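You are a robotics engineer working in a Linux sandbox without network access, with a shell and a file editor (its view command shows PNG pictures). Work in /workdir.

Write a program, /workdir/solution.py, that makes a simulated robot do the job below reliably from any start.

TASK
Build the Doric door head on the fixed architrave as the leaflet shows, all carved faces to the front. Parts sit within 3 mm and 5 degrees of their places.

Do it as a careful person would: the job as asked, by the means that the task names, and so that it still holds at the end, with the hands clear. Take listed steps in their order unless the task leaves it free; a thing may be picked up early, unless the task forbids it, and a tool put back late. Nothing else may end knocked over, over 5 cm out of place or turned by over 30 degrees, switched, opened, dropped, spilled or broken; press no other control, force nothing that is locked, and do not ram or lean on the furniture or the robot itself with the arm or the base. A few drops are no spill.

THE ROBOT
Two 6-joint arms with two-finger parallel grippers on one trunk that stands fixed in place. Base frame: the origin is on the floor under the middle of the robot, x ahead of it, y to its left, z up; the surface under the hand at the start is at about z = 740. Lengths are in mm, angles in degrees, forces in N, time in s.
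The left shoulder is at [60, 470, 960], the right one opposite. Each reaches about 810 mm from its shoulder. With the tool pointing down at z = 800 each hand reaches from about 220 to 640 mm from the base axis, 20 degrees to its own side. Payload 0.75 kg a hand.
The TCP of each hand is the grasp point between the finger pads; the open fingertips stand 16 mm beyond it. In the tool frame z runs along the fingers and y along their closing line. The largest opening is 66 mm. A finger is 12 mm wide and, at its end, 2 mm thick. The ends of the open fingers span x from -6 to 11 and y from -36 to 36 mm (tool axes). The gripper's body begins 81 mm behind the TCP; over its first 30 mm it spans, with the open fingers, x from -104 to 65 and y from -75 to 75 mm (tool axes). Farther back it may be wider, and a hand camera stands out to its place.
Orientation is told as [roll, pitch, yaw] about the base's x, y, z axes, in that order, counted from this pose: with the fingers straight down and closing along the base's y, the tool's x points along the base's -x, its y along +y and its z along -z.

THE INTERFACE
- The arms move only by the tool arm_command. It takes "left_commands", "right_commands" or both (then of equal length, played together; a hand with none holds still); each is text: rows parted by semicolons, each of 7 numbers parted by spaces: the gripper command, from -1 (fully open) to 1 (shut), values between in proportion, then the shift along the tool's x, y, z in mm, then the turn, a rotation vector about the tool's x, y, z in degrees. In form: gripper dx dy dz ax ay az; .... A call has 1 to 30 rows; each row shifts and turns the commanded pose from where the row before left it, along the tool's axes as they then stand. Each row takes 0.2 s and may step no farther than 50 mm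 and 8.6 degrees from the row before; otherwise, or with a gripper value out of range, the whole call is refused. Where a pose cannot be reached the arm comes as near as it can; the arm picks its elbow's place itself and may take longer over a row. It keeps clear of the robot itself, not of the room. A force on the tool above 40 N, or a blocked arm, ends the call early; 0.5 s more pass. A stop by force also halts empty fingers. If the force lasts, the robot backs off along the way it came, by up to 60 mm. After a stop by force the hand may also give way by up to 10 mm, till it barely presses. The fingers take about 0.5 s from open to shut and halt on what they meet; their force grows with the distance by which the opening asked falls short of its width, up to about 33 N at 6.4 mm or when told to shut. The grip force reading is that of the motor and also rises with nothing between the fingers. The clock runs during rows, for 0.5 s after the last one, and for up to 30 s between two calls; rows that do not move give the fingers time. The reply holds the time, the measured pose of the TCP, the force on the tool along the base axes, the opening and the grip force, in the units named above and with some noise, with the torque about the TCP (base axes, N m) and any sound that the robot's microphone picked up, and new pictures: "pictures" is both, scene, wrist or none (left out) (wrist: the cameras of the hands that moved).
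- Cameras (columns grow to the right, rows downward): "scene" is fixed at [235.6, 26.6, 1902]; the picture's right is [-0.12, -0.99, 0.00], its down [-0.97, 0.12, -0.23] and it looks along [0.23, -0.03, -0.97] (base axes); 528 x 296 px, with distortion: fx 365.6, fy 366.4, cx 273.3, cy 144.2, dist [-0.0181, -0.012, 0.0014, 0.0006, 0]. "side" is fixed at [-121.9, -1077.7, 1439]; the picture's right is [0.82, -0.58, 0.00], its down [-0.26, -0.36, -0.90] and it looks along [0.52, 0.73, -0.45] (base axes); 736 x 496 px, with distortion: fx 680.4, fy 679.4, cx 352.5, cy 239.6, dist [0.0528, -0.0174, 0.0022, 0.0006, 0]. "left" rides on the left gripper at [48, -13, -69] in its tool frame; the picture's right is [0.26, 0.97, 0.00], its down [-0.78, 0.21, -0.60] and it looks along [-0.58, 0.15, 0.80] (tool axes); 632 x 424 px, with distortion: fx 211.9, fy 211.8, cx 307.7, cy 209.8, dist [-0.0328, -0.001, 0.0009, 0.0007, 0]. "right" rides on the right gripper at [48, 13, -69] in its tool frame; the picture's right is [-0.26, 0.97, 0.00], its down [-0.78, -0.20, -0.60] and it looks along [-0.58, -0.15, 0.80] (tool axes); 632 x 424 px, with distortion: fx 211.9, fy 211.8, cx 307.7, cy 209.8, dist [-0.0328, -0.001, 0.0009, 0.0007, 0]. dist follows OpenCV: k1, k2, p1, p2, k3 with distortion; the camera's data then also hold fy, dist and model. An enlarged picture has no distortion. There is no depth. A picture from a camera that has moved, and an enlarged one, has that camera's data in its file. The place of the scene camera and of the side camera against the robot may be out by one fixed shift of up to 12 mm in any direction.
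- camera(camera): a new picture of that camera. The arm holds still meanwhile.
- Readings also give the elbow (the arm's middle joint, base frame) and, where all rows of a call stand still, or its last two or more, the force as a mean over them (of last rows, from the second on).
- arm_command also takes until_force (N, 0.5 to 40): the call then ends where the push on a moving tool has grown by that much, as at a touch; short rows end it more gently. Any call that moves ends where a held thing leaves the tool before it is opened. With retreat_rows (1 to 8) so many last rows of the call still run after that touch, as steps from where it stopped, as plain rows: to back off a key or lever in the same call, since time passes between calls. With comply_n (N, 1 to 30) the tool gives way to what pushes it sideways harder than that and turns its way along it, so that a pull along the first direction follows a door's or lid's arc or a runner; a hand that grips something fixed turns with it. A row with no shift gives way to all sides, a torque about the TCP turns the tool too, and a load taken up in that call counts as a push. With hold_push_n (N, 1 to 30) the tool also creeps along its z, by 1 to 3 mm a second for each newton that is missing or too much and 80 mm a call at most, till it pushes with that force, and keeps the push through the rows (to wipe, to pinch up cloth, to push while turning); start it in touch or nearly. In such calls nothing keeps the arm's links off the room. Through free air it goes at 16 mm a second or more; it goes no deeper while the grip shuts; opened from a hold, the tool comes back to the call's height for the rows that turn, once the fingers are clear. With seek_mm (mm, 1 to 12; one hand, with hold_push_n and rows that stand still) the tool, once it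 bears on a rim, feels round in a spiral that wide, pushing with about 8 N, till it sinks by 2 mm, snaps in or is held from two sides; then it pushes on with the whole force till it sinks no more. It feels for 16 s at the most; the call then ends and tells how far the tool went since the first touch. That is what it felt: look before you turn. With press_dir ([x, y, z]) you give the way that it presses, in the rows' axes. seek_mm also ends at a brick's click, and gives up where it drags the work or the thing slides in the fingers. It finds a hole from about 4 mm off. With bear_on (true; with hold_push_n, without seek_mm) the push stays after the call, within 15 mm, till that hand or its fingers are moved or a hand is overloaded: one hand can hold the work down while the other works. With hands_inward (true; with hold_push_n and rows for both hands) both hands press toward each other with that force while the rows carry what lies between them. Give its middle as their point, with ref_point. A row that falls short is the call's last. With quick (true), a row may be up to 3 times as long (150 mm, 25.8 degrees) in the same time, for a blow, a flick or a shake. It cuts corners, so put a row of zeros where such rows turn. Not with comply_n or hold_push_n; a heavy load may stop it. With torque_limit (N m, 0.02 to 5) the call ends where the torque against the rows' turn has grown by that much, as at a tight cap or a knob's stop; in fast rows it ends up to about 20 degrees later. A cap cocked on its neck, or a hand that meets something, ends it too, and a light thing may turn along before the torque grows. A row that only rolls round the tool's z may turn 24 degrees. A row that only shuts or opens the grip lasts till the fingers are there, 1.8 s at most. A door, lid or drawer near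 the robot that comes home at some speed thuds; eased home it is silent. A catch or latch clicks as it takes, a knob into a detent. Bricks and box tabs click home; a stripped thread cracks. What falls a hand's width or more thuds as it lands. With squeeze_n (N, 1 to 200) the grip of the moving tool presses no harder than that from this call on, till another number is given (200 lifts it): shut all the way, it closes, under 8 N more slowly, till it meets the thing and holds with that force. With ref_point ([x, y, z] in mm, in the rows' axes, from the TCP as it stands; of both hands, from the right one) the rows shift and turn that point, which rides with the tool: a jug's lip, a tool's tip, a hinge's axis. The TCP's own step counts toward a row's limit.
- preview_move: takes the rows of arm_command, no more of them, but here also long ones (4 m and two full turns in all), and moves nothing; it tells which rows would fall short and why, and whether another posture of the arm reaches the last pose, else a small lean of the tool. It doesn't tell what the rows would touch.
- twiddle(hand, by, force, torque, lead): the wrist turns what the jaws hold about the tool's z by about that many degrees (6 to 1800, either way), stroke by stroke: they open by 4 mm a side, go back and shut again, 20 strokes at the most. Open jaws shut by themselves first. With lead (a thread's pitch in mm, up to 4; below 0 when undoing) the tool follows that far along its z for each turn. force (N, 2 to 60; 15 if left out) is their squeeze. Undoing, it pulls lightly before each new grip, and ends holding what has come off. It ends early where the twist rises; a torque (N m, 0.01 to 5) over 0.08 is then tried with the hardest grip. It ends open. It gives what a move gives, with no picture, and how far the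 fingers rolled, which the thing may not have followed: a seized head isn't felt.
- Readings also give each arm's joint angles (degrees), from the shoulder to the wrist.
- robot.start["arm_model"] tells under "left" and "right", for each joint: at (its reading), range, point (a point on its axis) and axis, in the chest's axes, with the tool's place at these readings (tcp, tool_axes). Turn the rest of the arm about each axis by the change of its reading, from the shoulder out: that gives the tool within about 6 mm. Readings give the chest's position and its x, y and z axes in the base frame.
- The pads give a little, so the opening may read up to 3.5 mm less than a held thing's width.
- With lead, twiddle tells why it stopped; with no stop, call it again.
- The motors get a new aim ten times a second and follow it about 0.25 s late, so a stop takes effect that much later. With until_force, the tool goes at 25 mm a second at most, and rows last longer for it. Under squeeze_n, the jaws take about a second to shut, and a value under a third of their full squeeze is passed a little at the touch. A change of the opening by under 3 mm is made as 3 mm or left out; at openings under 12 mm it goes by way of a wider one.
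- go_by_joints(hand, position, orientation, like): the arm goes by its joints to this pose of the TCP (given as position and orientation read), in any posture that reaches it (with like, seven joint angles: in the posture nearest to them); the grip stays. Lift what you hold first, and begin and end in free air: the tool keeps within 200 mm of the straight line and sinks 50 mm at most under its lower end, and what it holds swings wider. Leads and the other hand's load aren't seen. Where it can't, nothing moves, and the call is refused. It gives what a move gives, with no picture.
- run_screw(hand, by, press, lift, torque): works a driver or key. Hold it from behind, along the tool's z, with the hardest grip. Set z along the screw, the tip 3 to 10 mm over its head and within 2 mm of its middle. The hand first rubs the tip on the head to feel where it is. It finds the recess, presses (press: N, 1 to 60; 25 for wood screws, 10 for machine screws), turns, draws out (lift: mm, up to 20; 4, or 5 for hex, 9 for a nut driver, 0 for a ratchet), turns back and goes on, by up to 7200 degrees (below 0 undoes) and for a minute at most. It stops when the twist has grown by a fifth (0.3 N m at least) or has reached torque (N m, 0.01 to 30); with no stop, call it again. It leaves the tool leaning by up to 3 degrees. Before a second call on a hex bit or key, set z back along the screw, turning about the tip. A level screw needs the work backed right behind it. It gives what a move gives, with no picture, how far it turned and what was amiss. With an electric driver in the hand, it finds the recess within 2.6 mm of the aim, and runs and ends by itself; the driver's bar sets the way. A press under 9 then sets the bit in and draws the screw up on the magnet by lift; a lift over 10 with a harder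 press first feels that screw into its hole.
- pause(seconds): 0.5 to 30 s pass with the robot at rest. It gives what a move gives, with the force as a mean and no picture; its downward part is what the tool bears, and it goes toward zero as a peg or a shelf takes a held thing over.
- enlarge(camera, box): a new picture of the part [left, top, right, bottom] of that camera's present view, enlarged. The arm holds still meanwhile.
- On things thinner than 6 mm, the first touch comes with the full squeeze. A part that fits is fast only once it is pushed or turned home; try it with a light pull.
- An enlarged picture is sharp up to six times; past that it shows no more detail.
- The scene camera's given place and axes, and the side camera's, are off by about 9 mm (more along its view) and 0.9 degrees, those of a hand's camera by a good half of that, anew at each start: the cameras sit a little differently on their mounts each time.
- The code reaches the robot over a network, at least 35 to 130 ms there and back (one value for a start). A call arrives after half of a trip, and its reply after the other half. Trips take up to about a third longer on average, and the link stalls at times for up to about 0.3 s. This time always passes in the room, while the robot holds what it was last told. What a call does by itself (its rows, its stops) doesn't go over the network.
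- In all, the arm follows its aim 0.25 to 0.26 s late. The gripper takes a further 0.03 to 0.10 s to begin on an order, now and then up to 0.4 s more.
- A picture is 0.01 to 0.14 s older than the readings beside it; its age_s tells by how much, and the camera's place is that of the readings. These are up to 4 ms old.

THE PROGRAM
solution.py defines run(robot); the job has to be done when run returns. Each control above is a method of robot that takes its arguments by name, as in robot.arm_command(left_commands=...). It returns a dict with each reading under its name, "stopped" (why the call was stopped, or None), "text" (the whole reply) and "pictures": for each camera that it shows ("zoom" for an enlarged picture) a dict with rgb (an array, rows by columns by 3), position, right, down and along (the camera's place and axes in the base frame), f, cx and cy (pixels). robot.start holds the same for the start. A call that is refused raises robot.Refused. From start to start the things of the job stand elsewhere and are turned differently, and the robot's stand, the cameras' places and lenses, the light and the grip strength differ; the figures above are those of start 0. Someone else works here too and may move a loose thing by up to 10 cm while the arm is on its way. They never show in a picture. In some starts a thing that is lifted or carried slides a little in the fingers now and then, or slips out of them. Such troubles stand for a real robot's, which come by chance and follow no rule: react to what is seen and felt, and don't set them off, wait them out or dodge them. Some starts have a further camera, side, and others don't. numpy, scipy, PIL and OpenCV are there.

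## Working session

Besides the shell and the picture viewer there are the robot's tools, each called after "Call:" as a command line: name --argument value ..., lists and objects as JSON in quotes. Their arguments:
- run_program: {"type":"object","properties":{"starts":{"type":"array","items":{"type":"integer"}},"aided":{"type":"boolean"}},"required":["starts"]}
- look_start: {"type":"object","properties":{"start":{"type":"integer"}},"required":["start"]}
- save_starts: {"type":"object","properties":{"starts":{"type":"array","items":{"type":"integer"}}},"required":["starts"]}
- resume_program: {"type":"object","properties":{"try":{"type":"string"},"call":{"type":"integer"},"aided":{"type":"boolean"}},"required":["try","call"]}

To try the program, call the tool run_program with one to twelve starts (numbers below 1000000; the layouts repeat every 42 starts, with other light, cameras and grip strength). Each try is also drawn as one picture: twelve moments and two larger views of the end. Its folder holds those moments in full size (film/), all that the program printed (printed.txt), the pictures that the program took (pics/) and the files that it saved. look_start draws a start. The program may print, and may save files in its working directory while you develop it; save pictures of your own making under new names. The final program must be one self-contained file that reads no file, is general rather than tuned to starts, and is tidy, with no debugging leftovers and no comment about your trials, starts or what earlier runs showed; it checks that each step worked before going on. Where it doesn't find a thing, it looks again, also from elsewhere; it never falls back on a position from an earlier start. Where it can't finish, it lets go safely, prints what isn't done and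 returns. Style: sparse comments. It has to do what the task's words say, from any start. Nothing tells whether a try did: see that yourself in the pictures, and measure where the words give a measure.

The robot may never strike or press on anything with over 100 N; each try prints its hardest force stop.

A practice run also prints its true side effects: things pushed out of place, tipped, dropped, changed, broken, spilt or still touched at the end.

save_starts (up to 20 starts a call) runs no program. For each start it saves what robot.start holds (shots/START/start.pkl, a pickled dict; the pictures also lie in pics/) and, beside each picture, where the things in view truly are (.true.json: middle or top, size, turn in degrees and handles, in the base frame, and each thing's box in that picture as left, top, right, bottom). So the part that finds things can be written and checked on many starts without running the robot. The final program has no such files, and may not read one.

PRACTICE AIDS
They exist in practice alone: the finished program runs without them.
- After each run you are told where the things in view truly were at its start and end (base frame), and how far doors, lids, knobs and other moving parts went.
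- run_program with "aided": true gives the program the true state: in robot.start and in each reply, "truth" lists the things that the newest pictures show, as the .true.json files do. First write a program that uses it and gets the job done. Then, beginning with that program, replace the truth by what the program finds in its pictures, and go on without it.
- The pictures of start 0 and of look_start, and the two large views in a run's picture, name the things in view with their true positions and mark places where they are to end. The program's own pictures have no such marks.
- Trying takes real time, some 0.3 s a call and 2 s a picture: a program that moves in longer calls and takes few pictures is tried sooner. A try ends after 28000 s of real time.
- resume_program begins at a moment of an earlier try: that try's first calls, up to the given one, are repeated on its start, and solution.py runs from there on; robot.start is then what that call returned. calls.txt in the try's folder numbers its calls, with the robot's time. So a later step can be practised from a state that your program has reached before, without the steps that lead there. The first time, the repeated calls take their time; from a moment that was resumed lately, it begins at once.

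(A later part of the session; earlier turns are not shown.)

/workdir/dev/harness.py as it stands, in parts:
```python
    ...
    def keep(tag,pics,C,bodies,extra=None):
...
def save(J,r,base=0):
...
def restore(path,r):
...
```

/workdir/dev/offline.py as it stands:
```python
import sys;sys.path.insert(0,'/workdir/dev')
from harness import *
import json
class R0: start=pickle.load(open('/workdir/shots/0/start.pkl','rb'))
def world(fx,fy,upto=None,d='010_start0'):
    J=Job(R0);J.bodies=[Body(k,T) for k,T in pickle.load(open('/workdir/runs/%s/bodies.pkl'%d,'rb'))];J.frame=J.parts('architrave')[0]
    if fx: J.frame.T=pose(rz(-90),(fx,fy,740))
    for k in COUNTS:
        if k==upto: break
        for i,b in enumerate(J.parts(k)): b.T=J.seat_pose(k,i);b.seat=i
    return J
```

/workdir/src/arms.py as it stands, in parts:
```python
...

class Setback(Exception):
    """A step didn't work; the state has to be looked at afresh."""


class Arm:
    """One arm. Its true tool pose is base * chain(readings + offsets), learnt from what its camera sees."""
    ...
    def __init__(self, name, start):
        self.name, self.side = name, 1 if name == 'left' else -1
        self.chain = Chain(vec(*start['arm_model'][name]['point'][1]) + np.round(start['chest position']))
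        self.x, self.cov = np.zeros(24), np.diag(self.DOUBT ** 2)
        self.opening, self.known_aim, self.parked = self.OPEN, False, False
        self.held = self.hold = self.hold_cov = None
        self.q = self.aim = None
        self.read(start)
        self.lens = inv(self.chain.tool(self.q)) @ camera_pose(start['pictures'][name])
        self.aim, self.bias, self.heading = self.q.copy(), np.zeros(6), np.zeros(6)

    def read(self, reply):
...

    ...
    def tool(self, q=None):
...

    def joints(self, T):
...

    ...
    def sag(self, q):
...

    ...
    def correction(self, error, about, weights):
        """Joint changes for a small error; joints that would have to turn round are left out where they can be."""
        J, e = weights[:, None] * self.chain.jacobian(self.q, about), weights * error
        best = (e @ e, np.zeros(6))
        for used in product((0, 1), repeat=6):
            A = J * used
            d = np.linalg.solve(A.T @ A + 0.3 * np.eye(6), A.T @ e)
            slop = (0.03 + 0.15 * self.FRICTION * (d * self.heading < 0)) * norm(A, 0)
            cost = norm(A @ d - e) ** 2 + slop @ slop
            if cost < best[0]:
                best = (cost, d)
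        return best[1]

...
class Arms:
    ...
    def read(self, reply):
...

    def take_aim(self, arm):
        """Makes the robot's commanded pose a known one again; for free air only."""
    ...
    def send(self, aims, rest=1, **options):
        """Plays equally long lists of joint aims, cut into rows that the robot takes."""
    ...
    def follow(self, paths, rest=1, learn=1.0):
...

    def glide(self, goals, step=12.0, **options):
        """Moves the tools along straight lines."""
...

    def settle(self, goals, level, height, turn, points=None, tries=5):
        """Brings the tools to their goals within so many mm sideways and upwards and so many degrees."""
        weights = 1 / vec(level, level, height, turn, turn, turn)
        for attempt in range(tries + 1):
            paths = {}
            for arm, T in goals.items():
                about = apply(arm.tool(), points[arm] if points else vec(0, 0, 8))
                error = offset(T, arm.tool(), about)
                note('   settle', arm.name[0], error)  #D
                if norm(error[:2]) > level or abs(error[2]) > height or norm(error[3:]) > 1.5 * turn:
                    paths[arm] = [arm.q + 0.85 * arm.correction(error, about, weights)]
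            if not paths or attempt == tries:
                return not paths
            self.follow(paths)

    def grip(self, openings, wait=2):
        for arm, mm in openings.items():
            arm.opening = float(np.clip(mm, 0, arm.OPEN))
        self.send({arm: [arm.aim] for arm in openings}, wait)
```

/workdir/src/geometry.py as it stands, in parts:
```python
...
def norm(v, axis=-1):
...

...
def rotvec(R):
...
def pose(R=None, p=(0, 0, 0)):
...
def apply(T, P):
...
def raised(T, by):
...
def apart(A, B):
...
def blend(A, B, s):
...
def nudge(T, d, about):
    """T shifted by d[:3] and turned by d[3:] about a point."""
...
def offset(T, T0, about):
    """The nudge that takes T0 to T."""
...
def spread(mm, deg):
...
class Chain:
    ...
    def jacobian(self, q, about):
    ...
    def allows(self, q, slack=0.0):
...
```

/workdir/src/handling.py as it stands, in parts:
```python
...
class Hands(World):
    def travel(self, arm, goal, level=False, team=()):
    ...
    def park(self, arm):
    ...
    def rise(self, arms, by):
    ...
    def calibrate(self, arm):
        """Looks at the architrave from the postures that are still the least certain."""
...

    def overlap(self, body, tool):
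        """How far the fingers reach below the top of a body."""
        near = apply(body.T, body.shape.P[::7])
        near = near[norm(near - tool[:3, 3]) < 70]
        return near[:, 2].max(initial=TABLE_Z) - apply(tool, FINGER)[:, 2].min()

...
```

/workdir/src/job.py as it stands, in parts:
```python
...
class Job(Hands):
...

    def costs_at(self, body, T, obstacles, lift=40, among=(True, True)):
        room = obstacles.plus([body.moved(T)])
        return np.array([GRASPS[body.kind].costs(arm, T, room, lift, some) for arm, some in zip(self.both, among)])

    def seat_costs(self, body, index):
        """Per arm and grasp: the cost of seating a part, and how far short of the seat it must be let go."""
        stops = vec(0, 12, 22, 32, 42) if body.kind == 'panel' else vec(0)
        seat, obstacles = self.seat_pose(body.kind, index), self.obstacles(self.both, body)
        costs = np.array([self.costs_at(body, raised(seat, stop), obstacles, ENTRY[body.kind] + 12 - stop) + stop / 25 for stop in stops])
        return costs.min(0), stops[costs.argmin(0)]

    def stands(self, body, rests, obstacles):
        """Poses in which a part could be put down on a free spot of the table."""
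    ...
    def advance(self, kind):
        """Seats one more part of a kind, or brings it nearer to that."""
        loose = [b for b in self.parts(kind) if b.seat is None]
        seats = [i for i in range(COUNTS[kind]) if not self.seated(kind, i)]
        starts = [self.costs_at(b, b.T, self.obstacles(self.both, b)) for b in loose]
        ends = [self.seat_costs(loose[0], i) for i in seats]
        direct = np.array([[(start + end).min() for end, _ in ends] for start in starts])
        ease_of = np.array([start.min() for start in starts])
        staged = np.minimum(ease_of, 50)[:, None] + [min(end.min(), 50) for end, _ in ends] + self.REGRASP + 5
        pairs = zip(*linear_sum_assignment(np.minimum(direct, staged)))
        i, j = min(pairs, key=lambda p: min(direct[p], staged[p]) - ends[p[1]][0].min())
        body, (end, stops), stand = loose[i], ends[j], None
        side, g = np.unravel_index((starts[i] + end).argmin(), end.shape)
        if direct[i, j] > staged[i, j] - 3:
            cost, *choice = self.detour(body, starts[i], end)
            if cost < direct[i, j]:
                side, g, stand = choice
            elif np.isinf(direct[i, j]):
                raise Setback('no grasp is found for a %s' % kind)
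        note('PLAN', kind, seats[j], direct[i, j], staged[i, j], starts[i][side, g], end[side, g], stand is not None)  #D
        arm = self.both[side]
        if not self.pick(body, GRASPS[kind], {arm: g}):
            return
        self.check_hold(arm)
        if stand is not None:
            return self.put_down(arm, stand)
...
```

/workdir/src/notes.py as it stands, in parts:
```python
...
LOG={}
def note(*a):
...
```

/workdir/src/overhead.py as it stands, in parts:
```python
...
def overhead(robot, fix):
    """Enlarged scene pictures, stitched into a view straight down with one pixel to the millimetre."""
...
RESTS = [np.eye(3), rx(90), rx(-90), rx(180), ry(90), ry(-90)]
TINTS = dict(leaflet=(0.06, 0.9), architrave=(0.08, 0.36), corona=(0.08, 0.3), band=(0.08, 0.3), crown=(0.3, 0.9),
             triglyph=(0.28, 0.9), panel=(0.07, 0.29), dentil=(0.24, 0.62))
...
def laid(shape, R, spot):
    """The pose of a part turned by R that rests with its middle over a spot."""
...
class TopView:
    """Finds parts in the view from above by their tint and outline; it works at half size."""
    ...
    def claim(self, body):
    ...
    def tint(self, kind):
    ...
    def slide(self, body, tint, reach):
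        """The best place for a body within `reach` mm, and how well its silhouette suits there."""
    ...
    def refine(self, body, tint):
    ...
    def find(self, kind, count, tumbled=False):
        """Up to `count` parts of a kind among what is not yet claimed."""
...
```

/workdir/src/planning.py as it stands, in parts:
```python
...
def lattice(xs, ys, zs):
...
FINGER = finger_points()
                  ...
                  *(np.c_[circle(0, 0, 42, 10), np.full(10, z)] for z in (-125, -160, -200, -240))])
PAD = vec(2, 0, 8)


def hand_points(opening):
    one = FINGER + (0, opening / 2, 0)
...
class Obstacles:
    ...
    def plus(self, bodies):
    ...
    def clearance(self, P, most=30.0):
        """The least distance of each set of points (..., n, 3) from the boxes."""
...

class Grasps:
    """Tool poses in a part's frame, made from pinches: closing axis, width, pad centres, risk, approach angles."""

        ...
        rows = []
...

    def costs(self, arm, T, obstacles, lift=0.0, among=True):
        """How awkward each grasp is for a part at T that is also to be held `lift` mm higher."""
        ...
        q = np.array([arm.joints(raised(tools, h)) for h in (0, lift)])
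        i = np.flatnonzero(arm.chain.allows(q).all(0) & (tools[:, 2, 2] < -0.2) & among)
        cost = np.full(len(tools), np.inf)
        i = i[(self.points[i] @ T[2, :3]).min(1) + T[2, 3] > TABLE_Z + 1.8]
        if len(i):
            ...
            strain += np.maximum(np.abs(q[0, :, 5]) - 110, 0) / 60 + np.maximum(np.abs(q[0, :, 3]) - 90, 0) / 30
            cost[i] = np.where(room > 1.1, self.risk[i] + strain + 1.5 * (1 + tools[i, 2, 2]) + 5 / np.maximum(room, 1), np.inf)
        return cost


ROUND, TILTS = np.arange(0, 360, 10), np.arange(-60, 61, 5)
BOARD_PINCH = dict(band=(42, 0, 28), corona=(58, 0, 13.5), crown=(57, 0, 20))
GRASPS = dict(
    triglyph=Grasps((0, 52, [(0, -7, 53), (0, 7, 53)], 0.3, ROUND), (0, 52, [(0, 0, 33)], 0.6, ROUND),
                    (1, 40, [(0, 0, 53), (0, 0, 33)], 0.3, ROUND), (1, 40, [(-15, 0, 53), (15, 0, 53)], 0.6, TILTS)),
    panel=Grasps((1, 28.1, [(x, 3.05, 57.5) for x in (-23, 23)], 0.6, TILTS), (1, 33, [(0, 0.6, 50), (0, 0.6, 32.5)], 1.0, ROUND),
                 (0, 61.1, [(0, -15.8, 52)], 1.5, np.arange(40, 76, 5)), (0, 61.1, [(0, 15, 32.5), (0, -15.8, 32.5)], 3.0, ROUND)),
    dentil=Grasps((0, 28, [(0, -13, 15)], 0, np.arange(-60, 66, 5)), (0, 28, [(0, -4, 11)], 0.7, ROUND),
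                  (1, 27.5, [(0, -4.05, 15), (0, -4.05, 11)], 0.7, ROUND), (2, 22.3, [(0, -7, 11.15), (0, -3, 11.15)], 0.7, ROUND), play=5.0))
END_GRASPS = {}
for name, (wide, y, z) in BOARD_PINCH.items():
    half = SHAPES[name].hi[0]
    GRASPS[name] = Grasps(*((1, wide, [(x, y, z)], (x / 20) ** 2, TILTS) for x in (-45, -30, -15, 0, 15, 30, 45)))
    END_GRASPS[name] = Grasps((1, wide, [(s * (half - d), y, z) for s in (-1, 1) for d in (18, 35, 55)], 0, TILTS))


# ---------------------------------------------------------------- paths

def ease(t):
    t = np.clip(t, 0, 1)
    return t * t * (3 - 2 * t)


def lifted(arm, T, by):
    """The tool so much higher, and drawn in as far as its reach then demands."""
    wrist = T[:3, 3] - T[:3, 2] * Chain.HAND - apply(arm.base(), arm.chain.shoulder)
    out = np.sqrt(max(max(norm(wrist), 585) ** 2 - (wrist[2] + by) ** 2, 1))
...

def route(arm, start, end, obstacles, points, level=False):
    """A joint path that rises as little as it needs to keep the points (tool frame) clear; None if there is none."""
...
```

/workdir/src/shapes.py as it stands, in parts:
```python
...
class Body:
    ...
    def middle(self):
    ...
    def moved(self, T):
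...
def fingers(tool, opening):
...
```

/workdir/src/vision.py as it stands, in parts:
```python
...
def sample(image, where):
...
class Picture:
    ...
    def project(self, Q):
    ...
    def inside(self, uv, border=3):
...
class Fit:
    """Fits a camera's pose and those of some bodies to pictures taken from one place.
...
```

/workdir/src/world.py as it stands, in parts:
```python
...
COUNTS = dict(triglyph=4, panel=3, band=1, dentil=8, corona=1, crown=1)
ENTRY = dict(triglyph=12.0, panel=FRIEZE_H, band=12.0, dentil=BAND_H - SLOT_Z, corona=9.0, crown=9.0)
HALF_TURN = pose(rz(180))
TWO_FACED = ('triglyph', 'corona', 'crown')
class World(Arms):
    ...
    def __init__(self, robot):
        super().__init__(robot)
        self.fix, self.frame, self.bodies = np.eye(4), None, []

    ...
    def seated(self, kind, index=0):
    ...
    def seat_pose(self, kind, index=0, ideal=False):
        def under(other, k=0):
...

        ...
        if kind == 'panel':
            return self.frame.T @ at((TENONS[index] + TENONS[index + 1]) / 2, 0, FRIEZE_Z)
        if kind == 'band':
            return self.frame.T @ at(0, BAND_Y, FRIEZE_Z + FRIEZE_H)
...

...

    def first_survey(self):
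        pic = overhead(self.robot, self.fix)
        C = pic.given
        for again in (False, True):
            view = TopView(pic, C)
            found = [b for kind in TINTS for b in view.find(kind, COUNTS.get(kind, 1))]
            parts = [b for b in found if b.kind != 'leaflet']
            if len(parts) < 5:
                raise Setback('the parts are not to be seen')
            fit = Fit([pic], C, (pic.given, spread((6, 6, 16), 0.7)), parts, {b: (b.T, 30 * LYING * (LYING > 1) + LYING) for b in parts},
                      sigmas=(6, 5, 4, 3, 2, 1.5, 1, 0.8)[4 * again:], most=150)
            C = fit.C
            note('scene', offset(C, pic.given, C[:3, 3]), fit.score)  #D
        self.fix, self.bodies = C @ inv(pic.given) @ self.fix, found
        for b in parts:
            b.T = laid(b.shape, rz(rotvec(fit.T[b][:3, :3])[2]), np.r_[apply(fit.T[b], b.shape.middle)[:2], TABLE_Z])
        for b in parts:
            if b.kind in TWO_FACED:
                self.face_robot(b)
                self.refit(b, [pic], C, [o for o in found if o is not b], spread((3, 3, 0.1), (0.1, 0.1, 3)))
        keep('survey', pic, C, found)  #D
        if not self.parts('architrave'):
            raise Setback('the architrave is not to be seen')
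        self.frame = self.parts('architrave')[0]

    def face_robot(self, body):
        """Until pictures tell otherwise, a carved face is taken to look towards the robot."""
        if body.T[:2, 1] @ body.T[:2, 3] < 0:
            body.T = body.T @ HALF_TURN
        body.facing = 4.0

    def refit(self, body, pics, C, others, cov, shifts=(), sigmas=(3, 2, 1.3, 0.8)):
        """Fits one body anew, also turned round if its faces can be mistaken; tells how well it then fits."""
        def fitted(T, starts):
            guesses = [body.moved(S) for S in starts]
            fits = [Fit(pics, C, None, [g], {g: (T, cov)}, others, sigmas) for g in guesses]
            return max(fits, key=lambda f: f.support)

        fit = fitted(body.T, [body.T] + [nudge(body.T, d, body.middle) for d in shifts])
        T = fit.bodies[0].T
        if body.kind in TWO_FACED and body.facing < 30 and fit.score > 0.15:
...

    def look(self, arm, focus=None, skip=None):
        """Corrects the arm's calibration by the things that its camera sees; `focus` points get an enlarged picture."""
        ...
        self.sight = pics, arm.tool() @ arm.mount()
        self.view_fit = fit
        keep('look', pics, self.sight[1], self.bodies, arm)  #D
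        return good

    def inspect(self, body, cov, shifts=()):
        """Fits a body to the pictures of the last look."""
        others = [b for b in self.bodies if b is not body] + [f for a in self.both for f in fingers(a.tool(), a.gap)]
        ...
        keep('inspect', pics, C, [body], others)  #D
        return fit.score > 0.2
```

```bash
cd /workdir; python - <<'E'
def sub(path,a,b,new):
    s=open(path).read();i=s.index(a);j=s.index(b,i) if b else len(s);open(path,'w').write(s[:i]+new+s[j:])
def rep(path,a,b):
    s=open(path).read();assert a in s,a;open(path,'w').write(s.replace(a,b))

# ---- arms
rep('src/arms.py','''        J, e = weights[:, None] * self.chain.jacobian(self.q, about), weights * error''','''        J, e = weights @ self.chain.jacobian(self.q, about), weights @ error''')
sub('src/arms.py','    def settle(','    def grip(','''    def settle(self, goals, slack, turn, axes=None, points=None, tries=4):
        """Brings the tools to their goals within `slack` mm along the axes; tells by how many times that it missed."""
        for attempt in range(tries + 1):
            paths, worst = {}, 0
            for arm, T in goals.items():
                weights = np.kron(np.eye(2), (T[:3, :3] if axes is None else axes).T) / np.r_[slack, [turn] * 3][:, None]
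                about = apply(arm.tool(), points[arm] if points else PAD)
                error = offset(T, arm.tool(), about)
                note('   settle', arm.name[0], error, np.abs(weights @ error).max())  #D
                worst = max(worst, np.abs(weights @ error).max())
                if np.abs(weights @ error).max() > 1:
                    paths[arm] = [arm.q + 0.85 * arm.correction(error, about, weights)]
            if not paths or attempt == tries:
                return worst
            self.follow(paths)

''')
rep('src/arms.py','''class Setback(Exception):''','''PAD = vec(2, 0, 8)


class Setback(Exception):''')
rep('src/arms.py','self.held = self.hold = self.hold_cov = None','self.held = self.hold = self.release = None')
rep('src/planning.py','PAD = vec(2, 0, 8)\n','')

# ---- planning
sub('src/planning.py','class Grasps:','    def costs(','''def pinches(axis, width, centres, risk, angles, play=6.0):
    """Grasps that close along an axis of a part, with the pads at the centres, turned about that axis by the angles."""
    e, start = np.eye(3)[axis], -UP if axis < 2 else vec(0, 1, 0)
    rows = []
    for centre, angle, flip in product(centres, angles, (1, -1)):
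        z = rot(angle * e) @ start
        T = pose(np.array([np.cross(flip * e, z), flip * e, z]).T, centre) @ at(*-PAD)
        rows.append((T, width, min(width + 2 * play, Arm.OPEN), risk))
    return rows


class Grasps:
    """Tool poses in a part's frame, each with the width held, the opening to come with, and its risk."""

    def __init__(self, *groups):
        self.T, self.width, self.opening, self.risk = (np.array(c, float) for c in zip(*sum(groups, [])))
        self.points = np.array([apply(T, hand_points(opening)) for T, opening in zip(self.T, self.opening)], 'f4')

    def distrust(self, g):
        self.risk += 1.5 * np.exp(-(norm(self.points[:, ::25] - self.points[g, ::25]).mean(1) / 25) ** 2)

''')
sub('src/planning.py','ROUND, TILTS =','# ---------------------------------------------------------------- paths','''ROUND, TILTS = np.arange(0, 360, 10), np.arange(-60, 61, 5)
GRASPS = dict(
    triglyph=Grasps(pinches(0, 52, [(0, -7, 53), (0, 7, 53)], 0.3, ROUND), pinches(0, 52, [(0, 0, 33)], 0.6, ROUND),
                    pinches(1, 40, [(0, 0, 53), (0, 0, 33)], 0.3, ROUND), pinches(1, 40, [(-15, 0, 53), (15, 0, 53)], 0.6, TILTS)),
    panel=Grasps(pinches(1, 28.1, [(x, 3.05, 57.5) for x in (-23, 23)], 0.6, TILTS),
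                 pinches(1, 33, [(0, 0.6, 50), (0, 0.6, 32.5)], 1.0, ROUND),
                 pinches(0, 61.1, [(0, -15.8, 52)], 1.5, np.arange(40, 76, 5)),
                 pinches(0, 61.1, [(0, 15, 32.5), (0, -15.8, 32.5)], 3.0, ROUND)),
    dentil=Grasps(pinches(0, 28, [(0, -13, 15)], 0, np.arange(-60, 66, 5), 5), pinches(0, 28, [(0, -4, 11)], 0.7, ROUND, 5),
                  pinches(1, 27.5, [(0, -4.05, 15), (0, -4.05, 11)], 0.7, ROUND, 5),
                  pinches(2, 22.3, [(0, -7, 11.15), (0, -3, 11.15)], 0.7, ROUND, 5)))


def board_grasps(kind, width, z):
    """For one hand near the middle, and for two at the ends, where the cameras had best look past the ends."""
    half = SHAPES[kind].hi[0]
    GRASPS[kind] = Grasps(*(pinches(1, width, [(x, 0, z)], (x / 20) ** 2, TILTS) for x in range(-45, 46, 15)))
    ends = Grasps(pinches(1, width, [(s * (half - d), 0, z) for s in (-1, 1) for d in (20, 35, 50)], 0, TILTS))
    ends.risk += np.maximum(half + 50 - np.abs(apply(ends.T, vec(48, 0, -69)[None])[:, 0, 0]), 0) / 15
    return ends


BOARDS = dict(band=board_grasps('band', 42, 26), corona=board_grasps('corona', 58, 13.5), crown=board_grasps('crown', 57.3, 20))


''')
sub('src/planning.py','def route(',None,'''STEPS = np.linspace(0, 1, 41)
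ACROSS, ARCH = ease((STEPS - 0.12) / 0.76), ease(STEPS / 0.3) * ease((1 - STEPS) / 0.3)
HEIGHTS = (0, 15, 30, 50, 75, 100, 130, 165, 200)


def timed(arms, tools, P, obstacles, top_step=44):
    """Joint paths through the tool poses, slow at both ends; None unless they are in reach and keep the points P clear."""
    q = np.array([arm.joints(T) for arm, T in zip(arms, tools)])
    jumps = np.abs(np.diff(q, axis=1)).max((0, 2))
    if jumps.max() > 25 or not arms[0].chain.allows(q[:, 4:-4], 8).all():
        return None
    room = np.minimum(obstacles.clearance(P), P[..., 2].min(1) - TABLE_Z)
    gone = [norm(P - P[i]).mean(1) for i in (0, -1)]
    if (room < np.minimum(20, np.minimum(room[0] + 0.15 * gone[0], room[-1] + 0.15 * gone[1]) - 2)).any():
        return None
    pace = np.maximum(norm(np.diff(P, axis=0)).max(1) / np.minimum(12 + 0.4 * np.minimum(*gone)[1:], top_step), jumps / 10)
    clock = np.r_[0, np.cumsum(pace + 1e-6)]
    ticks = np.linspace(0, clock[-1], int(clock[-1]) + 2)[1:]
    return {arm: list(np.array([np.interp(ticks, clock, joint) for joint in path.T]).T) for arm, path in zip(arms, q)}


def route(arm, start, end, obstacles, points, level=False):
    """A joint path that rises as little as it needs to keep the points (tool frame) clear; None if there is none."""
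    by_joints = [arm.tool(start + k * (end - start)) for k in ACROSS]
    upright = [pose(blend(by_joints[0], by_joints[-1], k)[:3, :3], T[:3, 3]) for k, T in zip(ACROSS, by_joints)]
    for plain, height in product([upright, by_joints][not level:], HEIGHTS):
        tools = np.array([lifted(arm, T, height * h) for T, h in zip(plain, ARCH)])
        paths = timed([arm], [tools], apply(tools, points), obstacles)
        if paths:
            return paths[arm]
    return None


def shared_route(arms, goal, obstacles):
    """The same for a board that both hands hold."""
    body = arms[0].held
    points = np.vstack([body.shape.P[::12]] + [apply(inv(arm.hold), hand_points(arm.gap)) for arm in arms])
    starts = [arm.tool() @ arm.hold for arm in arms]
    lead = np.abs(goal[2, 3] - starts[0][2, 3]) * (ease(STEPS / 0.5) - ACROSS)[::1 if goal[2, 3] > starts[0][2, 3] else -1]
    for height in HEIGHTS:
        poses = [np.array([raised(blend(T, goal, k), h) for k, h in zip(ACROSS, lead + height * ARCH)]) for T in starts]
        paths = timed(arms, [T @ inv(arm.hold) for arm, T in zip(arms, poses)], apply(poses[0], points), obstacles, 20)
        if paths:
            return paths
    return None
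''')

# ---- world
rep('src/world.py','END_GRASPS','BOARDS')
rep('src/world.py','''            return self.frame.T @ at((TENONS[index] + TENONS[index + 1]) / 2, 0, FRIEZE_Z)
''','''            a, b = (apply(inv(self.frame.T) @ under('triglyph', index + k), vec(x, 0, 0)) for k, x in ((0, 22), (1, -22)))
            return self.frame.T @ pose(rz((b - a)[1] / (b - a)[0] / RAD), np.r_[(a + b)[:2] / 2, FRIEZE_Z])
''')
sub('src/world.py','    def first_survey(','    def refit(','''    def first_survey(self):
        pic = overhead(self.robot, self.fix)
        C = pic.given
        for again in (False, True):
            view = TopView(pic, C)
            found = [b for kind in TINTS for b in view.find(kind, COUNTS.get(kind, 1))]
            parts = [b for b in found if b.kind != 'leaflet']
            if len(parts) < 5 or not any(b.kind == 'architrave' for b in parts):
                raise Setback('the architrave and its parts are not to be seen')
            priors = {b: (b.T, spread((80, 80, 0.2), (0.2, 0.2, 80))) for b in parts}
            fit = Fit([pic], C, (pic.given, spread((6, 6, 16), 0.7)), parts, priors, (), (6, 5, 4, 3, 2, 1.5, 1, 0.8)[4 * again:], 150)
            C = fit.C
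            note('scene', offset(C, pic.given, C[:3, 3]), fit.score)  #D
        self.fix, self.bodies = C @ inv(pic.given) @ self.fix, found
        self.frame = self.parts('architrave')[0]
        for b in parts:
            b.T = laid(b.shape, rz(rotvec(fit.T[b][:3, :3])[2]), np.r_[apply(fit.T[b], b.shape.middle)[:2], TABLE_Z])
        for b in parts:
            self.tell_front(b, pic, C)
        keep('survey', pic, C, found)  #D

    def survey(self):
        """Finds the loose parts anew that are no longer where they were."""
        pic = overhead(self.robot, self.fix)
        view = TopView(pic, pic.given)
        for b in self.bodies:
            if b.seat is not None or b.kind not in COUNTS:
                view.claim(b)
        for b in [b for kind in TINTS if kind in COUNTS for b in self.parts(kind) if b.seat is None]:
            score, now = view.refine(b, view.tint(b.kind))
            mm, deg = apart(b.T, now.T)
            note('  still', b.kind, score, mm, deg)  #D
            if score > 0.25 and mm < 6 and deg < 10:
                b.T = now.T if mm > 1.5 or deg > 2 else b.T
                view.claim(b)
            else:
                self.bodies.remove(b)
        for kind in TINTS:
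            for b in view.find(kind, COUNTS.get(kind, 1) - len(self.parts(kind)), kind in COUNTS):
                self.bodies.append(b)
                self.tell_front(b, pic, pic.given)
        keep('survey', pic, pic.given, self.bodies)  #D

    def tell_front(self, body, pic, C):
        """A carved face is taken to look towards the robot until pictures tell otherwise."""
        if body.kind == 'crown':
            view = TopView(pic, C)
            ways = [view.slide(body.moved(T), view.tint('crown'), 4)[0] for T in (body.T, body.T @ HALF_TURN)]
            body.T, body.facing = body.T @ HALF_TURN if ways[1] > ways[0] else body.T, 400 * abs(ways[1] - ways[0])
            note('   facing crown', ways)  #D
        elif body.kind in TWO_FACED:
            if body.T[:2, 1] @ body.T[:2, 3] < 0:
                body.T = body.T @ HALF_TURN
            body.facing = 4.0
            self.refit(body, [pic], C, [b for b in self.bodies if b is not body], spread((3, 3, 0.1), (0.1, 0.1, 3)))

    def all_in_place(self):
        """Whether the scene camera shows no bare table where a loose part should lie."""
        pic = Picture(self.robot.camera(camera='scene')['pictures']['scene'])

        def redness(P):
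            uv = pic.project(apply(inv(self.fix @ pic.given), P))
            return sample(pic.red, uv[None])[0][pic.inside(uv)]

        table = np.percentile(redness(lattice(range(240, 800, 20), range(-500, 500, 20), [TABLE_Z])), 30)
        for b in self.bodies:
            if b.seat is None and b.kind in COUNTS:
                reach = max(b.shape.hi[0] - 40, 0)
                red = redness(apply(b.T, b.shape.middle + np.outer((-1.15, 0, 1.15), (reach, 0, 0)))) - table
                if (red < 0.06).any():
                    note('MOVED', b.kind, b.middle, 100 * red)  #D
                    return False
        return True

''')
rep('src/world.py','        self.view_fit = fit\n','')
rep('src/world.py','''        return fit.score > 0.2
''','''        return fit.score
''')
rep('src/world.py','''"""Fits a body to the pictures of the last look."""''','''"""Fits a body to the pictures of the last look; tells how well it fits."""''')
rep('src/world.py','self.fix, self.frame, self.bodies = np.eye(4), None, []','self.fix, self.frame, self.bodies, self.sight = np.eye(4), None, [], None')

# ---- handling
sub('src/handling.py','    def overlap(',None,'''    def watch(self, arm, spot, rank=0):
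        """Brings a hand's camera in front of a spot and looks at it over the fingers."""
        obstacles, views = self.obstacles([arm]), []
        for heading, dip, distance in product(range(-60, 61, 20), (20, 30, 45, 60, 80), (200, 260)):
            R = rz(heading) @ ry(dip - 100) @ DOWN
            T = pose(R, spot - distance * (rz(heading) @ ry(dip))[:, 0] - R @ arm.lens[:3, 3])
            P = apply(T, hand_points(arm.OPEN))
            if arm.chain.allows(arm.joints(T), -8) and min(obstacles.clearance(P), P[:, 2].min() - TABLE_Z) > 25:
                views.append((abs(heading) / 2 + dip + distance / 6, T))
        views.sort(key=lambda v: v[0])
        if not views:
            raise Setback('the %s hand has no view' % arm.name)
        self.travel(arm, views[7 * rank % len(views)][1])

    def overlap(self, body, tool):
        """How far the fingers reach below the top of a body."""
        near = apply(body.T, body.shape.P[::7])
        near = near[norm(near - tool[:3, 3]) < 70]
        return near[:, 2].max(initial=TABLE_Z) - apply(tool, FINGER)[:, 2].min()

    def pick(self, body, grasps, chosen):
        """Takes a part by a grasp for each hand; False if a close look shows it turned otherwise than planned for."""
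        arms, goals, planned = list(chosen), {}, body.T
        note('PICK', body.kind, body.middle, [(a.name[0], g, grasps.width[g], apply(grasps.T[g], PAD), (body.T @ grasps.T[g])[:3, 2]) for a, g in chosen.items()])  #D
        flat = np.abs(body.T[2, :3]).max() > 0.999 and apply(body.T, body.shape.corners)[:, 2].min() < TABLE_Z + 3
        for arm, g in chosen.items():
            goal = body.T @ grasps.T[g]
            arm.opening = grasps.opening[g]
            self.travel(arm, lifted(arm, goal, max(self.overlap(body, goal) + 20, 40)), team=list(goals))
            self.look(arm, skip=body)
            if self.inspect(body, spread((4, 4, 0.5), (0.4, 0.4, 4)) if flat else spread(4, 6)) < 0.27:
                raise Setback('the %s is not where it was' % body.kind)
            if apart(planned, body.T)[1] > 12:
                return False
            goals[arm] = body.T @ grasps.T[g]
        play = min(grasps.opening[g] - grasps.width[g] for g in chosen.values()) / 2
        slack = (2, min(0.35 * play, 1.5), 1.8)
        if play < 4.5:
            above = {arm: raised(T, self.overlap(body, T) + 5) for arm, T in goals.items()}
            self.glide(above)
            self.settle(above, (3, slack[1], 3), 1.0)
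        self.glide(goals, 8)
        if self.settle(goals, slack, 1.2, tries=3) > 3:
            raise Setback('the hand does not get to the %s' % body.kind)
        tools = {arm: arm.tool() for arm in arms}
        self.grip({arm: 0 for arm in arms})
        note('  gaps', [a.gap for a in arms])  #D
        if any(not -5 < arm.gap - grasps.width[g] < 4 for arm, g in chosen.items()):
            self.grip({arm: grasps.opening[g] for arm, g in chosen.items()})
            raise Setback('the %s was missed' % body.kind)
        for arm, g in chosen.items():
            miss = inv(tools[arm]) @ goals[arm]
            arm.held, arm.release = body, grasps.opening[g]
            arm.hold = pose(ry(rotvec(miss[:3, :3])[1]), miss[:3, 3] * (1, 0, 1)) @ inv(grasps.T[g])
        body.seat = None
        self.lift_clear(arms)
        return True

    def lift_clear(self, arms):
        body, obstacles = arms[0].held, self.obstacles(arms)
        P = apply(body.T, body.shape.P[::9])
        self.rise(arms, next((h for h in range(30, 90, 10) if obstacles.clearance(P + (h - 8) * UP) > 4), 90))

    def check_hold(self, arm, focus=None):
        """Looks, and measures anew how the part sits in the fingers."""
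        self.look(arm, focus)
        body, R = arm.held, np.kron(np.eye(2), arm.tool()[:3, :3])
        held, pad = body.T, apply(arm.tool(), PAD)
        lever = np.eye(6)
        lever[:3, 3:] = np.cross(np.eye(3), body.middle - pad).T * RAD
        cov = lever @ R @ spread((2.5, 0.6, 2.5), (1.5, 4, 1.5)) @ R.T @ lever.T
        if self.inspect(body, cov) < 0.33:
            body.T = held
            slides = [R @ vec(x, 0, z, 0, turn, 0) for x, z, turn in product((-6, 0, 6), (-4, 0, 4, 8), (-20, -10, 0, 10, 20))]
            if self.inspect(body, 9 * cov, [offset(nudge(held, d, pad), held, body.middle) for d in slides]) < 0.25:
                body.T = held
                raise Setback('the %s is not seen in the hand' % body.kind)
        arm.hold = inv(arm.tool()) @ body.T

    def carry(self, arms, T):
        if len(arms) == 1:
            return self.travel(arms[0], lifted(arms[0], T @ inv(arms[0].hold), 4), level=True)
        paths = shared_route(arms, raised(T, 4), self.obstacles(arms))
        if not paths:
            raise Setback('there is no way for the %s' % arms[0].held.kind)
        self.follow(paths, 2)

    def let_go(self, arms):
        body = arms[0].held
        for arm in arms:
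            arm.held, arm.bias, arm.heading = None, np.zeros(6), np.zeros(6)
        self.send({arm: [arm.q + arm.sag(arm.q)] for arm in arms}, 0)
        self.grip({arm: arm.release for arm in arms})
        self.rise(arms, max(max(self.overlap(body, arm.tool()) for arm in arms), 0) + 14)

    def put_down(self, arms, T):
        body = arms[0].held
        note('PUT', body.kind, T[:3, 3], rotvec(T[:3, :3]))  #D
        self.carry(arms, raised(T, 22))
        for arm in arms:
            self.check_hold(arm)
        for height, step in ((6, 12), (-3, 3)):
            self.glide({arm: raised(T, height) @ inv(arm.hold) for arm in arms}, step)
        T = laid(body.shape, T[:3, :3], np.r_[body.middle[:2], TABLE_Z])
        self.let_go(arms)
        body.T = T
        self.look(arms[0], skip=body)
        if self.inspect(body, spread((4, 4, 0.5), (0.4, 0.4, 4))) < 0.27:
            raise Setback('the %s did not stay where it was put' % body.kind)

    def insert(self, arms, index, stop):
        """Lowers the held part from over its seat until it is `stop` mm short of it, and lets go."""
        body = arms[0].held
        entry = ENTRY[body.kind]
        # each hand steers the point of the underside that is nearest to it
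        spots = {arm: vec(np.clip(apply(inv(arm.hold), PAD)[0], -160, 160) * (len(arms) > 1), 0, 0) for arm in arms}

        def goals(height):
            return {arm: raised(self.seat_pose(body.kind, index), height) @ inv(arm.hold) for arm in arms}

        def points():
            return {arm: apply(arm.hold, spots[arm]) for arm in arms}

        def errors():
            return {arm: offset(T, arm.tool(), apply(arm.tool(), points()[arm])) for arm, T in goals(0).items()}

        def measure():
            for arm in arms:
                P = body.shape.P[(body.shape.P[:, 2] < 23) & (np.abs(body.shape.P[:, 0] - spots[arm][0]) < 70)]
                over = raised(self.seat_pose(body.kind, index), entry - 12)
                self.check_hold(arm, np.vstack([apply(arm.tool() @ arm.hold, P), apply(over, P)]))

        def feel():
            """Presses lightly and steers while the part bears on the rim."""
            for push in (None, 1, 1, 1.5, 1.5, 1.5, 0):
                paths = {}
                for arm, e in errors().items():
                    note('   feel', arm.name[0], e + (0, 0, entry, 0, 0, 0))  #D
                    if -e[2] > entry - 2.5:
                        e[:3] = *(e[:2] * (1 if push is None else 1.5)), e[2] + entry - 4 if push is None else -push
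                        change = arm.correction(e, apply(arm.tool(), points()[arm]), np.diag(1 / vec(0.2, 0.2, 0.6, 0.5, 0.5, 0.5)))
                        paths[arm] = [arm.q + change / 2, arm.q + change]
                if not paths or push == 0:
                    return not paths
                self.follow(paths)

        def rub(radius):
            ring = [at(*(rz(45 * k)[:2, 0] * radius * min(k, 16 - k, 3) / 3), -1) for k in range(1, 17)]
            self.follow({arm: [arm.joints(D @ arm.tool()) for D in ring] for arm in arms}, learn=0)
            note('   rub', [e + (0, 0, entry, 0, 0, 0) for e in errors().values()])  #D
            return all(-e[2] < entry - 2.5 for e in errors().values())

        note('INSERT', body.kind, index, stop)  #D
        measure()
        for attempt in range(4):
            for arm in arms:
                if np.isinf(held_as(arm).costs(arm, raised(self.seat_pose(body.kind, index), stop + 3), self.obstacles(arms), least=-0.5)[0]):
                    raise Setback('the %s cannot be seated as it is held' % body.kind)
            self.glide(goals(entry + 5), 6)
            self.settle(goals(entry + 5), (1, 1, 3), 1.0, np.eye(3), points(), 2)
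            measure()
            self.settle(goals(entry + 4), (0.5, 0.5, 2.5), 0.7, np.eye(3), points(), 3)
            if feel() or rub(2 + 0.7 * attempt):
                break
            for arm in arms:
                arm.bias = np.zeros(6)
            self.rise(arms, 8)
        else:
            raise Setback('the %s does not go in' % body.kind)
        for extra in (3, 6, 10, 14):
            self.glide(goals(stop - extra + 3 * (stop > 0)), 5, learn=0)
            note('   down', list(errors().values()))  #D
            if all(-e[2] < stop + (3 if stop else 1.2) for e in errors().values()):
                break
            if extra > 3:
                rub(1.5)
        self.let_go(arms)
        misses = []
        for arm in arms:
            self.look(arm, skip=body)
            misses.append(self.miss(body, index, spots[arm]))
        if max(misses) > 1:
            raise Setback('the %s is not seated' % body.kind)
        body.seat = index
''')
rep('src/planning.py','''def costs(self, arm, T, obstacles, lift=0.0, among=True):''','''def costs(self, arm, T, obstacles, lift=0.0, least=1.1):''')
rep('src/planning.py',''' & (tools[:, 2, 2] < -0.2) & among)''',''' & (tools[:, 2, 2] < -0.2))''')
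rep('src/planning.py','''> TABLE_Z + 1.8]''','''> TABLE_Z + least + 0.7]''')
rep('src/planning.py','''np.where(room > 1.1,''','''np.where(room > least,''')
rep('src/planning.py','''ROUND, TILTS =''','''def held_as(arm):
    return Grasps([(inv(arm.hold), arm.gap, arm.release, 0)])


ROUND, TILTS =''')
open('src/world.py','a').write('''
    def miss(self, body, index, spot=(0, 0, 0)):
        """How far, against what is allowed, the last look shows a spot of a part from its seat."""
        seat, entry = self.seat_pose(body.kind, index), ENTRY[body.kind]
        body.T = seat
        score = self.inspect(body, spread(2, 2), [vec(0, 0, h, 0, 0, 0) for h in np.arange(3, entry + 3, 4)])
        e = offset(body.T, seat, apply(seat, vec(*spot)))
        note('  MISS', body.kind, index, score, e)  #D
        return max(norm(e[:3]) / 2.2, norm(e[3:]) / 4) if score > 0.25 else np.inf
''')

# ---- job
sub('src/job.py','    def costs_at(','    def seat_costs(','''    def costs_at(self, body, T, obstacles, lift=40, grasps=None):
        room = obstacles.plus([body.moved(T)])
        return np.array([(grasps or GRASPS[body.kind]).costs(arm, T, room, lift) for arm in self.both])

''')
sub('src/job.py','        arm = self.both[side]',None,'''        if stand is None:
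            self.move(body, GRASPS[kind], {self.both[side]: g}, seat=seats[j], stop=stops[side, g])
        else:
            self.move(body, GRASPS[kind], {self.both[side]: g}, stand)

    def advance_board(self, kind):
        """Seats a board with both hands, or lays it down with one where both can take it."""
        body, ends = self.parts(kind)[0], BOARDS[kind]
        obstacles, seat = self.obstacles(self.both, body), self.seat_pose(kind)
        finish = self.costs_at(body, seat, obstacles, ENTRY[kind] + 16, ends)
        costs = finish + self.costs_at(body, body.T, obstacles, 40, ends)
        note('PLAN', kind, costs.min(1), finish.min(1))  #D
        if (costs.min(1) < finish.min(1) + 8).all():
            return self.move(body, ends, dict(zip(self.both, costs.argmin(1))), seat=0)
        start, plans = self.costs_at(body, body.T, obstacles), []
        for x, y in product(range(255, 440, 15), range(-90, 91, 45)):
            T = laid(body.shape, self.frame.T[:3, :3], vec(x, seat[1, 3] + y, TABLE_Z))
            room = obstacles.clearance(apply(T, body.shape.P[::20]))
            if room > 10:
                one = start + self.costs_at(body, T, obstacles)
                two = (finish + self.costs_at(body, T, obstacles, 40, ends)).min(1).sum()
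                plans.append((one.min() + two + 30 / room + abs(y) / 100, *np.unravel_index(one.argmin(), one.shape), T))
        cost, side, g, stand = min(plans, key=lambda p: p[0], default=(np.inf, 0, 0, 0))
        if np.isinf(cost):
            raise Setback('no grasp is found for the %s' % kind)
        self.move(body, GRASPS[kind], {self.both[side]: g}, stand)

    def move(self, body, grasps, chosen, stand=None, seat=None, stop=0):
        arms = list(chosen)
        try:
            if not self.pick(body, grasps, chosen):
                return
            for arm in arms:
                self.check_hold(arm)
            if stand is not None:
                return self.put_down(arms, stand)
            self.carry(arms, raised(self.seat_pose(body.kind, seat), ENTRY[body.kind] + 13))
            self.insert(arms, seat, stop)
        except Setback:
            for g in chosen.values():
                grasps.distrust(g)
            raise

    def set_aside(self, arms):
        """Puts what the hands hold down on a free spot."""
        body = arms[0].held
        self.lift_clear(arms)
        obstacles, grasps = self.obstacles(arms), [held_as(arm) for arm in arms]
        rest = max(RESTS, key=lambda R: R[2] @ body.T[2, :3])
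        options = [(sum(g.costs(arm, T, obstacles, 30, 0)[0] for arm, g in zip(arms, grasps)) + apart(T, body.T)[1] / 30, T)
                   for T in self.stands(body, [rest], obstacles)]
        cost, T = min(options, key=lambda o: o[0], default=(np.inf, None))
        if np.isinf(cost):
            raise Setback('there is no place for the %s' % body.kind)
        self.put_down(arms, T)

    def clear_hands(self):
        holders = [arm for arm in self.both if arm.held]
        if holders and all(arm.gap > 12 for arm in holders):
            self.set_aside(holders)
        for arm in self.both:
            arm.held = None
            if not arm.parked:
                arm.bias = np.zeros(6)
                self.grip({arm: max(arm.opening, arm.gap + 8)})
                self.rise([arm], 60)
        for arm in self.both:
            if not arm.parked:
                self.park(arm)

    def audit(self):
        """Looks at the seated parts from the front."""
        for arm in self.both:
            parts = [b for b in self.bodies if b.seat is not None and arm.side * (b.middle[1] - self.frame.T[1, 3]) > -40]
            spot = apply(self.frame.T, vec(-110 * arm.side, -20, 120))
            self.watch(arm, spot)
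            self.look(arm, apply(self.frame.T, lattice((0, -220 * arm.side), (-40,), (50, 200))))
            for b in parts:
                self.miss(b, b.seat, (-160 * arm.side * (b.kind in BOARDS), 0, 0))

    def step(self):
        """Does the next thing that is to be done; False when nothing is left."""
        kind = next((k for k, n in COUNTS.items() if not all(self.seated(k, i) for i in range(n))), None)
        if kind is None:
            return False
        if not self.all_in_place():
            raise Setback('a part has been moved')
        if not any(b.seat is None for b in self.parts(kind)):
            raise Setback('a %s is missing' % kind)
        self.advance_board(kind) if kind in BOARDS else self.advance(kind)
        return True
''')
E
grep -n "END_GRASPS\|among" src/*.py; cat > solution.py <<'E'
import sys;sys.path.insert(0,'/workdir/dev')
from harness import *
def run(robot): drive(robot)
E
cat >> dev/harness.py <<'E'
def drive(robot,state=None,limit=6,until=None):
    r=start(robot);base=int(state.split('state')[-1][:-4]) if state else 0;fails=0
    try:
        if state: J=restore('/workdir/runs/'+state,r)
        else:
            J=Job(r)
            for arm in J.both: J.take_aim(arm)
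            for arm in J.both: J.park(arm)
            J.first_survey()
            for arm in J.both: J.calibrate(arm)
        trouble=False
        while fails<limit:
            try:
                if trouble: J.clear_hands();J.survey();trouble=False
                save(J,r,base)
                if until and until(J): break
                if not J.step(): J.audit();J.clear_hands();note('DONE');break
            except Setback as e:
                note('SETBACK',r.n+base,e);fails+=1;trouble=True
        save(J,r,base)
    except Exception: note(traceback.format_exc())
E
sed -n 1,30p runs/015_start0/solution.py
cat > /tmp/a.py <<'E'
import sys;sys.path.insert(0,'/workdir/dev')
from offline import *
notes.LOG['f']=sys.stdout
for kind in COUNTS:
    J=world(0,0,kind);J.move=lambda b,G,ch,stand=None,seat=None,stop=0:print('  ',b.kind,[(a.name,g,apply(G.T[g],PAD)) for a,g in ch.items()],None if stand is None else stand[:3,3],seat,stop) or (stand is not None and setattr(b,'T',stand))
    t=time.time()
    for _ in range(2): J.advance_board(kind) if kind in BOARDS else J.advance(kind)
    print(time.time()-t)
    J.travel=lambda a,T:print(a.name,T[:3,3],T[:3,2],a.joints(T))
    if kind in('band','crown'):
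        for arm in J.both: J.watch(arm,apply(J.frame.T, vec(-110 * arm.side, -20, 120)))
E
python /tmp/a.py
```

```text
src/overhead.py:115:        """Up to `count` parts of a kind among what is not yet claimed."""
import sys;sys.path.insert(0,'/workdir/dev')
from harness import *
def run(robot):
    r=start(robot);J=Job(r)
    for a in J.both: J.park(a)
    J.first_survey()
    for a in J.both[::-1]: J.calibrate(a)
    L,R=J.both;out=[]
    try:
        for kind,off in (('band',-45),('corona',-30),('crown',0)):
            save(J,r);b=J.parts(kind)[0];b.facing=99
            if b.T[1,1]<0: b.T=b.T@HALF_TURN
            G=GRASPS[kind];c=J.costs_at(b,b.T,J.obstacles(J.both,b))[0]-G.risk+np.abs(apply(G.T,PAD[None])[:,0,0]-off)+5*((b.T@G.T)[:,0,0]>0)
            J.pick(b,G,{L:c.argmin()});T0=b.T.copy();T0[2,3]=740;T0=laid(b.shape,rz(rotvec(T0[:3,:3])[2]),np.r_[b.middle[:2],740])
            J.check_hold(L)
            J.travel(L,pose(rz(-90),(400,40,1050))@inv(L.hold),level=True);J.check_hold(L)
            for p,turn in (((400,-200,920),0),((400,-60,920),-20),((400,60,900),-20),((400,-290,1085),20)):
                J.travel(R,pose(rx(-turn)@np.array([[0,0,-1.],[-1,0,0],[0,1,0]]).T,p),team=J.both)
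                d=r.camera(camera='right')['pictures']['right'];q=R.chain.joints(camera_pose(d)@inv(R.lens));C=R.expect(q)[0];z=[]
                for x in (-170,-57,57,170,210):
                    uv=Picture(d).project(apply(inv(C)@b.T,vec(x,0,0)[None]))[0]
                    if 60<uv[0]<570 and 40<uv[1]<380:
                        u,v=np.clip(uv-(105,70),0,(420,282)).astype(int).tolist();z.append(r.enlarge(camera='right',box=[u,v,u+210,v+141])['pictures']['zoom'])
                out.append(dict(kind=kind,T=b.T.copy(),C=C,pics=[d]+z));pickle.dump(out,open('under.pkl','wb'))
            J.travel(R,pose(np.array([[0,0,-1.],[-1,0,0],[0,1,0]]).T,(380,-300,950)),team=J.both);J.park(R)
            J.put_down(L,T0)
    except Exception: note(traceback.format_exc())
PLAN triglyph 3 2.31 14.29 1.16 1.16 False
   triglyph [('right', np.int64(3), array([ 0., -7., 53.]))] None 3 0.0
PLAN triglyph 3 2.31 14.29 1.16 1.16 False
   triglyph [('right', np.int64(3), array([ 0., -7., 53.]))] None 3 0.0
0.2573237419128418
PLAN panel 2 6.41 18.41 3.56 2.85 False
   panel [('right', np.int64(109), array([ 0. ,  0.6, 50. ]))] None 2 12.0
PLAN panel 2 6.41 18.41 3.56 2.85 False
   panel [('right', np.int64(109), array([ 0. ,  0.6, 50. ]))] None 2 12.0
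0.3866901397705078
PLAN band [3.1 inf] [1. 1.]
   band [('left', np.int64(174), array([ 0.,  0., 26.]))] [315.  25. 740.] None 0
PLAN band [2.1 1.9] [1. 1.]
   band [('left', np.int64(14), array([-185.,    0.,   26.])), ('right', np.int64(183), array([185.,   0.,  26.]))] None 0 0
1.4233713150024414
left [435.7 103.6 963.5] [ 1.   0.  -0.2] [ -64.    26.5  106.3  100.6   64.2 -132.9]
right [ 436.5 -142.1  962.9] [ 1.   0.  -0.2] [  61.3   22.   114.6 -104.6   63.2  137.6]
PLAN dentil 0 2.24 14.15 1.09 1.15 False
   dentil [('left', np.int64(33), array([  0., -13.,  15.]))] None 0 0.0
PLAN dentil 0 2.24 14.15 1.09 1.15 False
   dentil [('left', np.int64(33), array([  0., -13.,  15.]))] None 0 0.0
0.3442115783691406
PLAN corona [3.8 inf] [1.8 1.7]
   corona [('left', np.int64(162), array([ 0. ,  0. , 13.5]))] [345. -20. 740.] None 0
PLAN corona [3.1 3. ] [1.8 1.7]
   corona [('left', np.int64(16), array([-192.5,    0. ,   13.5])), ('right', np.int64(183), array([192.5,   0. ,  13.5]))] None 0 0
2.0123603343963623
PLAN crown [5.4 inf] [1.3 1.3]
   crown [('left', np.int64(174), array([ 0.,  0., 20.]))] [330. -20. 740.] None 0
PLAN crown [2.5 2.5] [1.3 1.3]
   crown [('left', np.int64(16), array([-206.5,    0. ,   20. ])), ('right', np.int64(183), array([206.5,   0. ,  20. ]))] None 0 0
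2.0033090114593506
left [435.7 103.6 963.5] [ 1.   0.  -0.2] [ -64.    26.5  106.3  100.6   64.2 -132.9]
right [ 436.5 -142.1  962.9] [ 1.   0.  -0.2] [  61.3   22.   114.6 -104.6   63.2  137.6]
```

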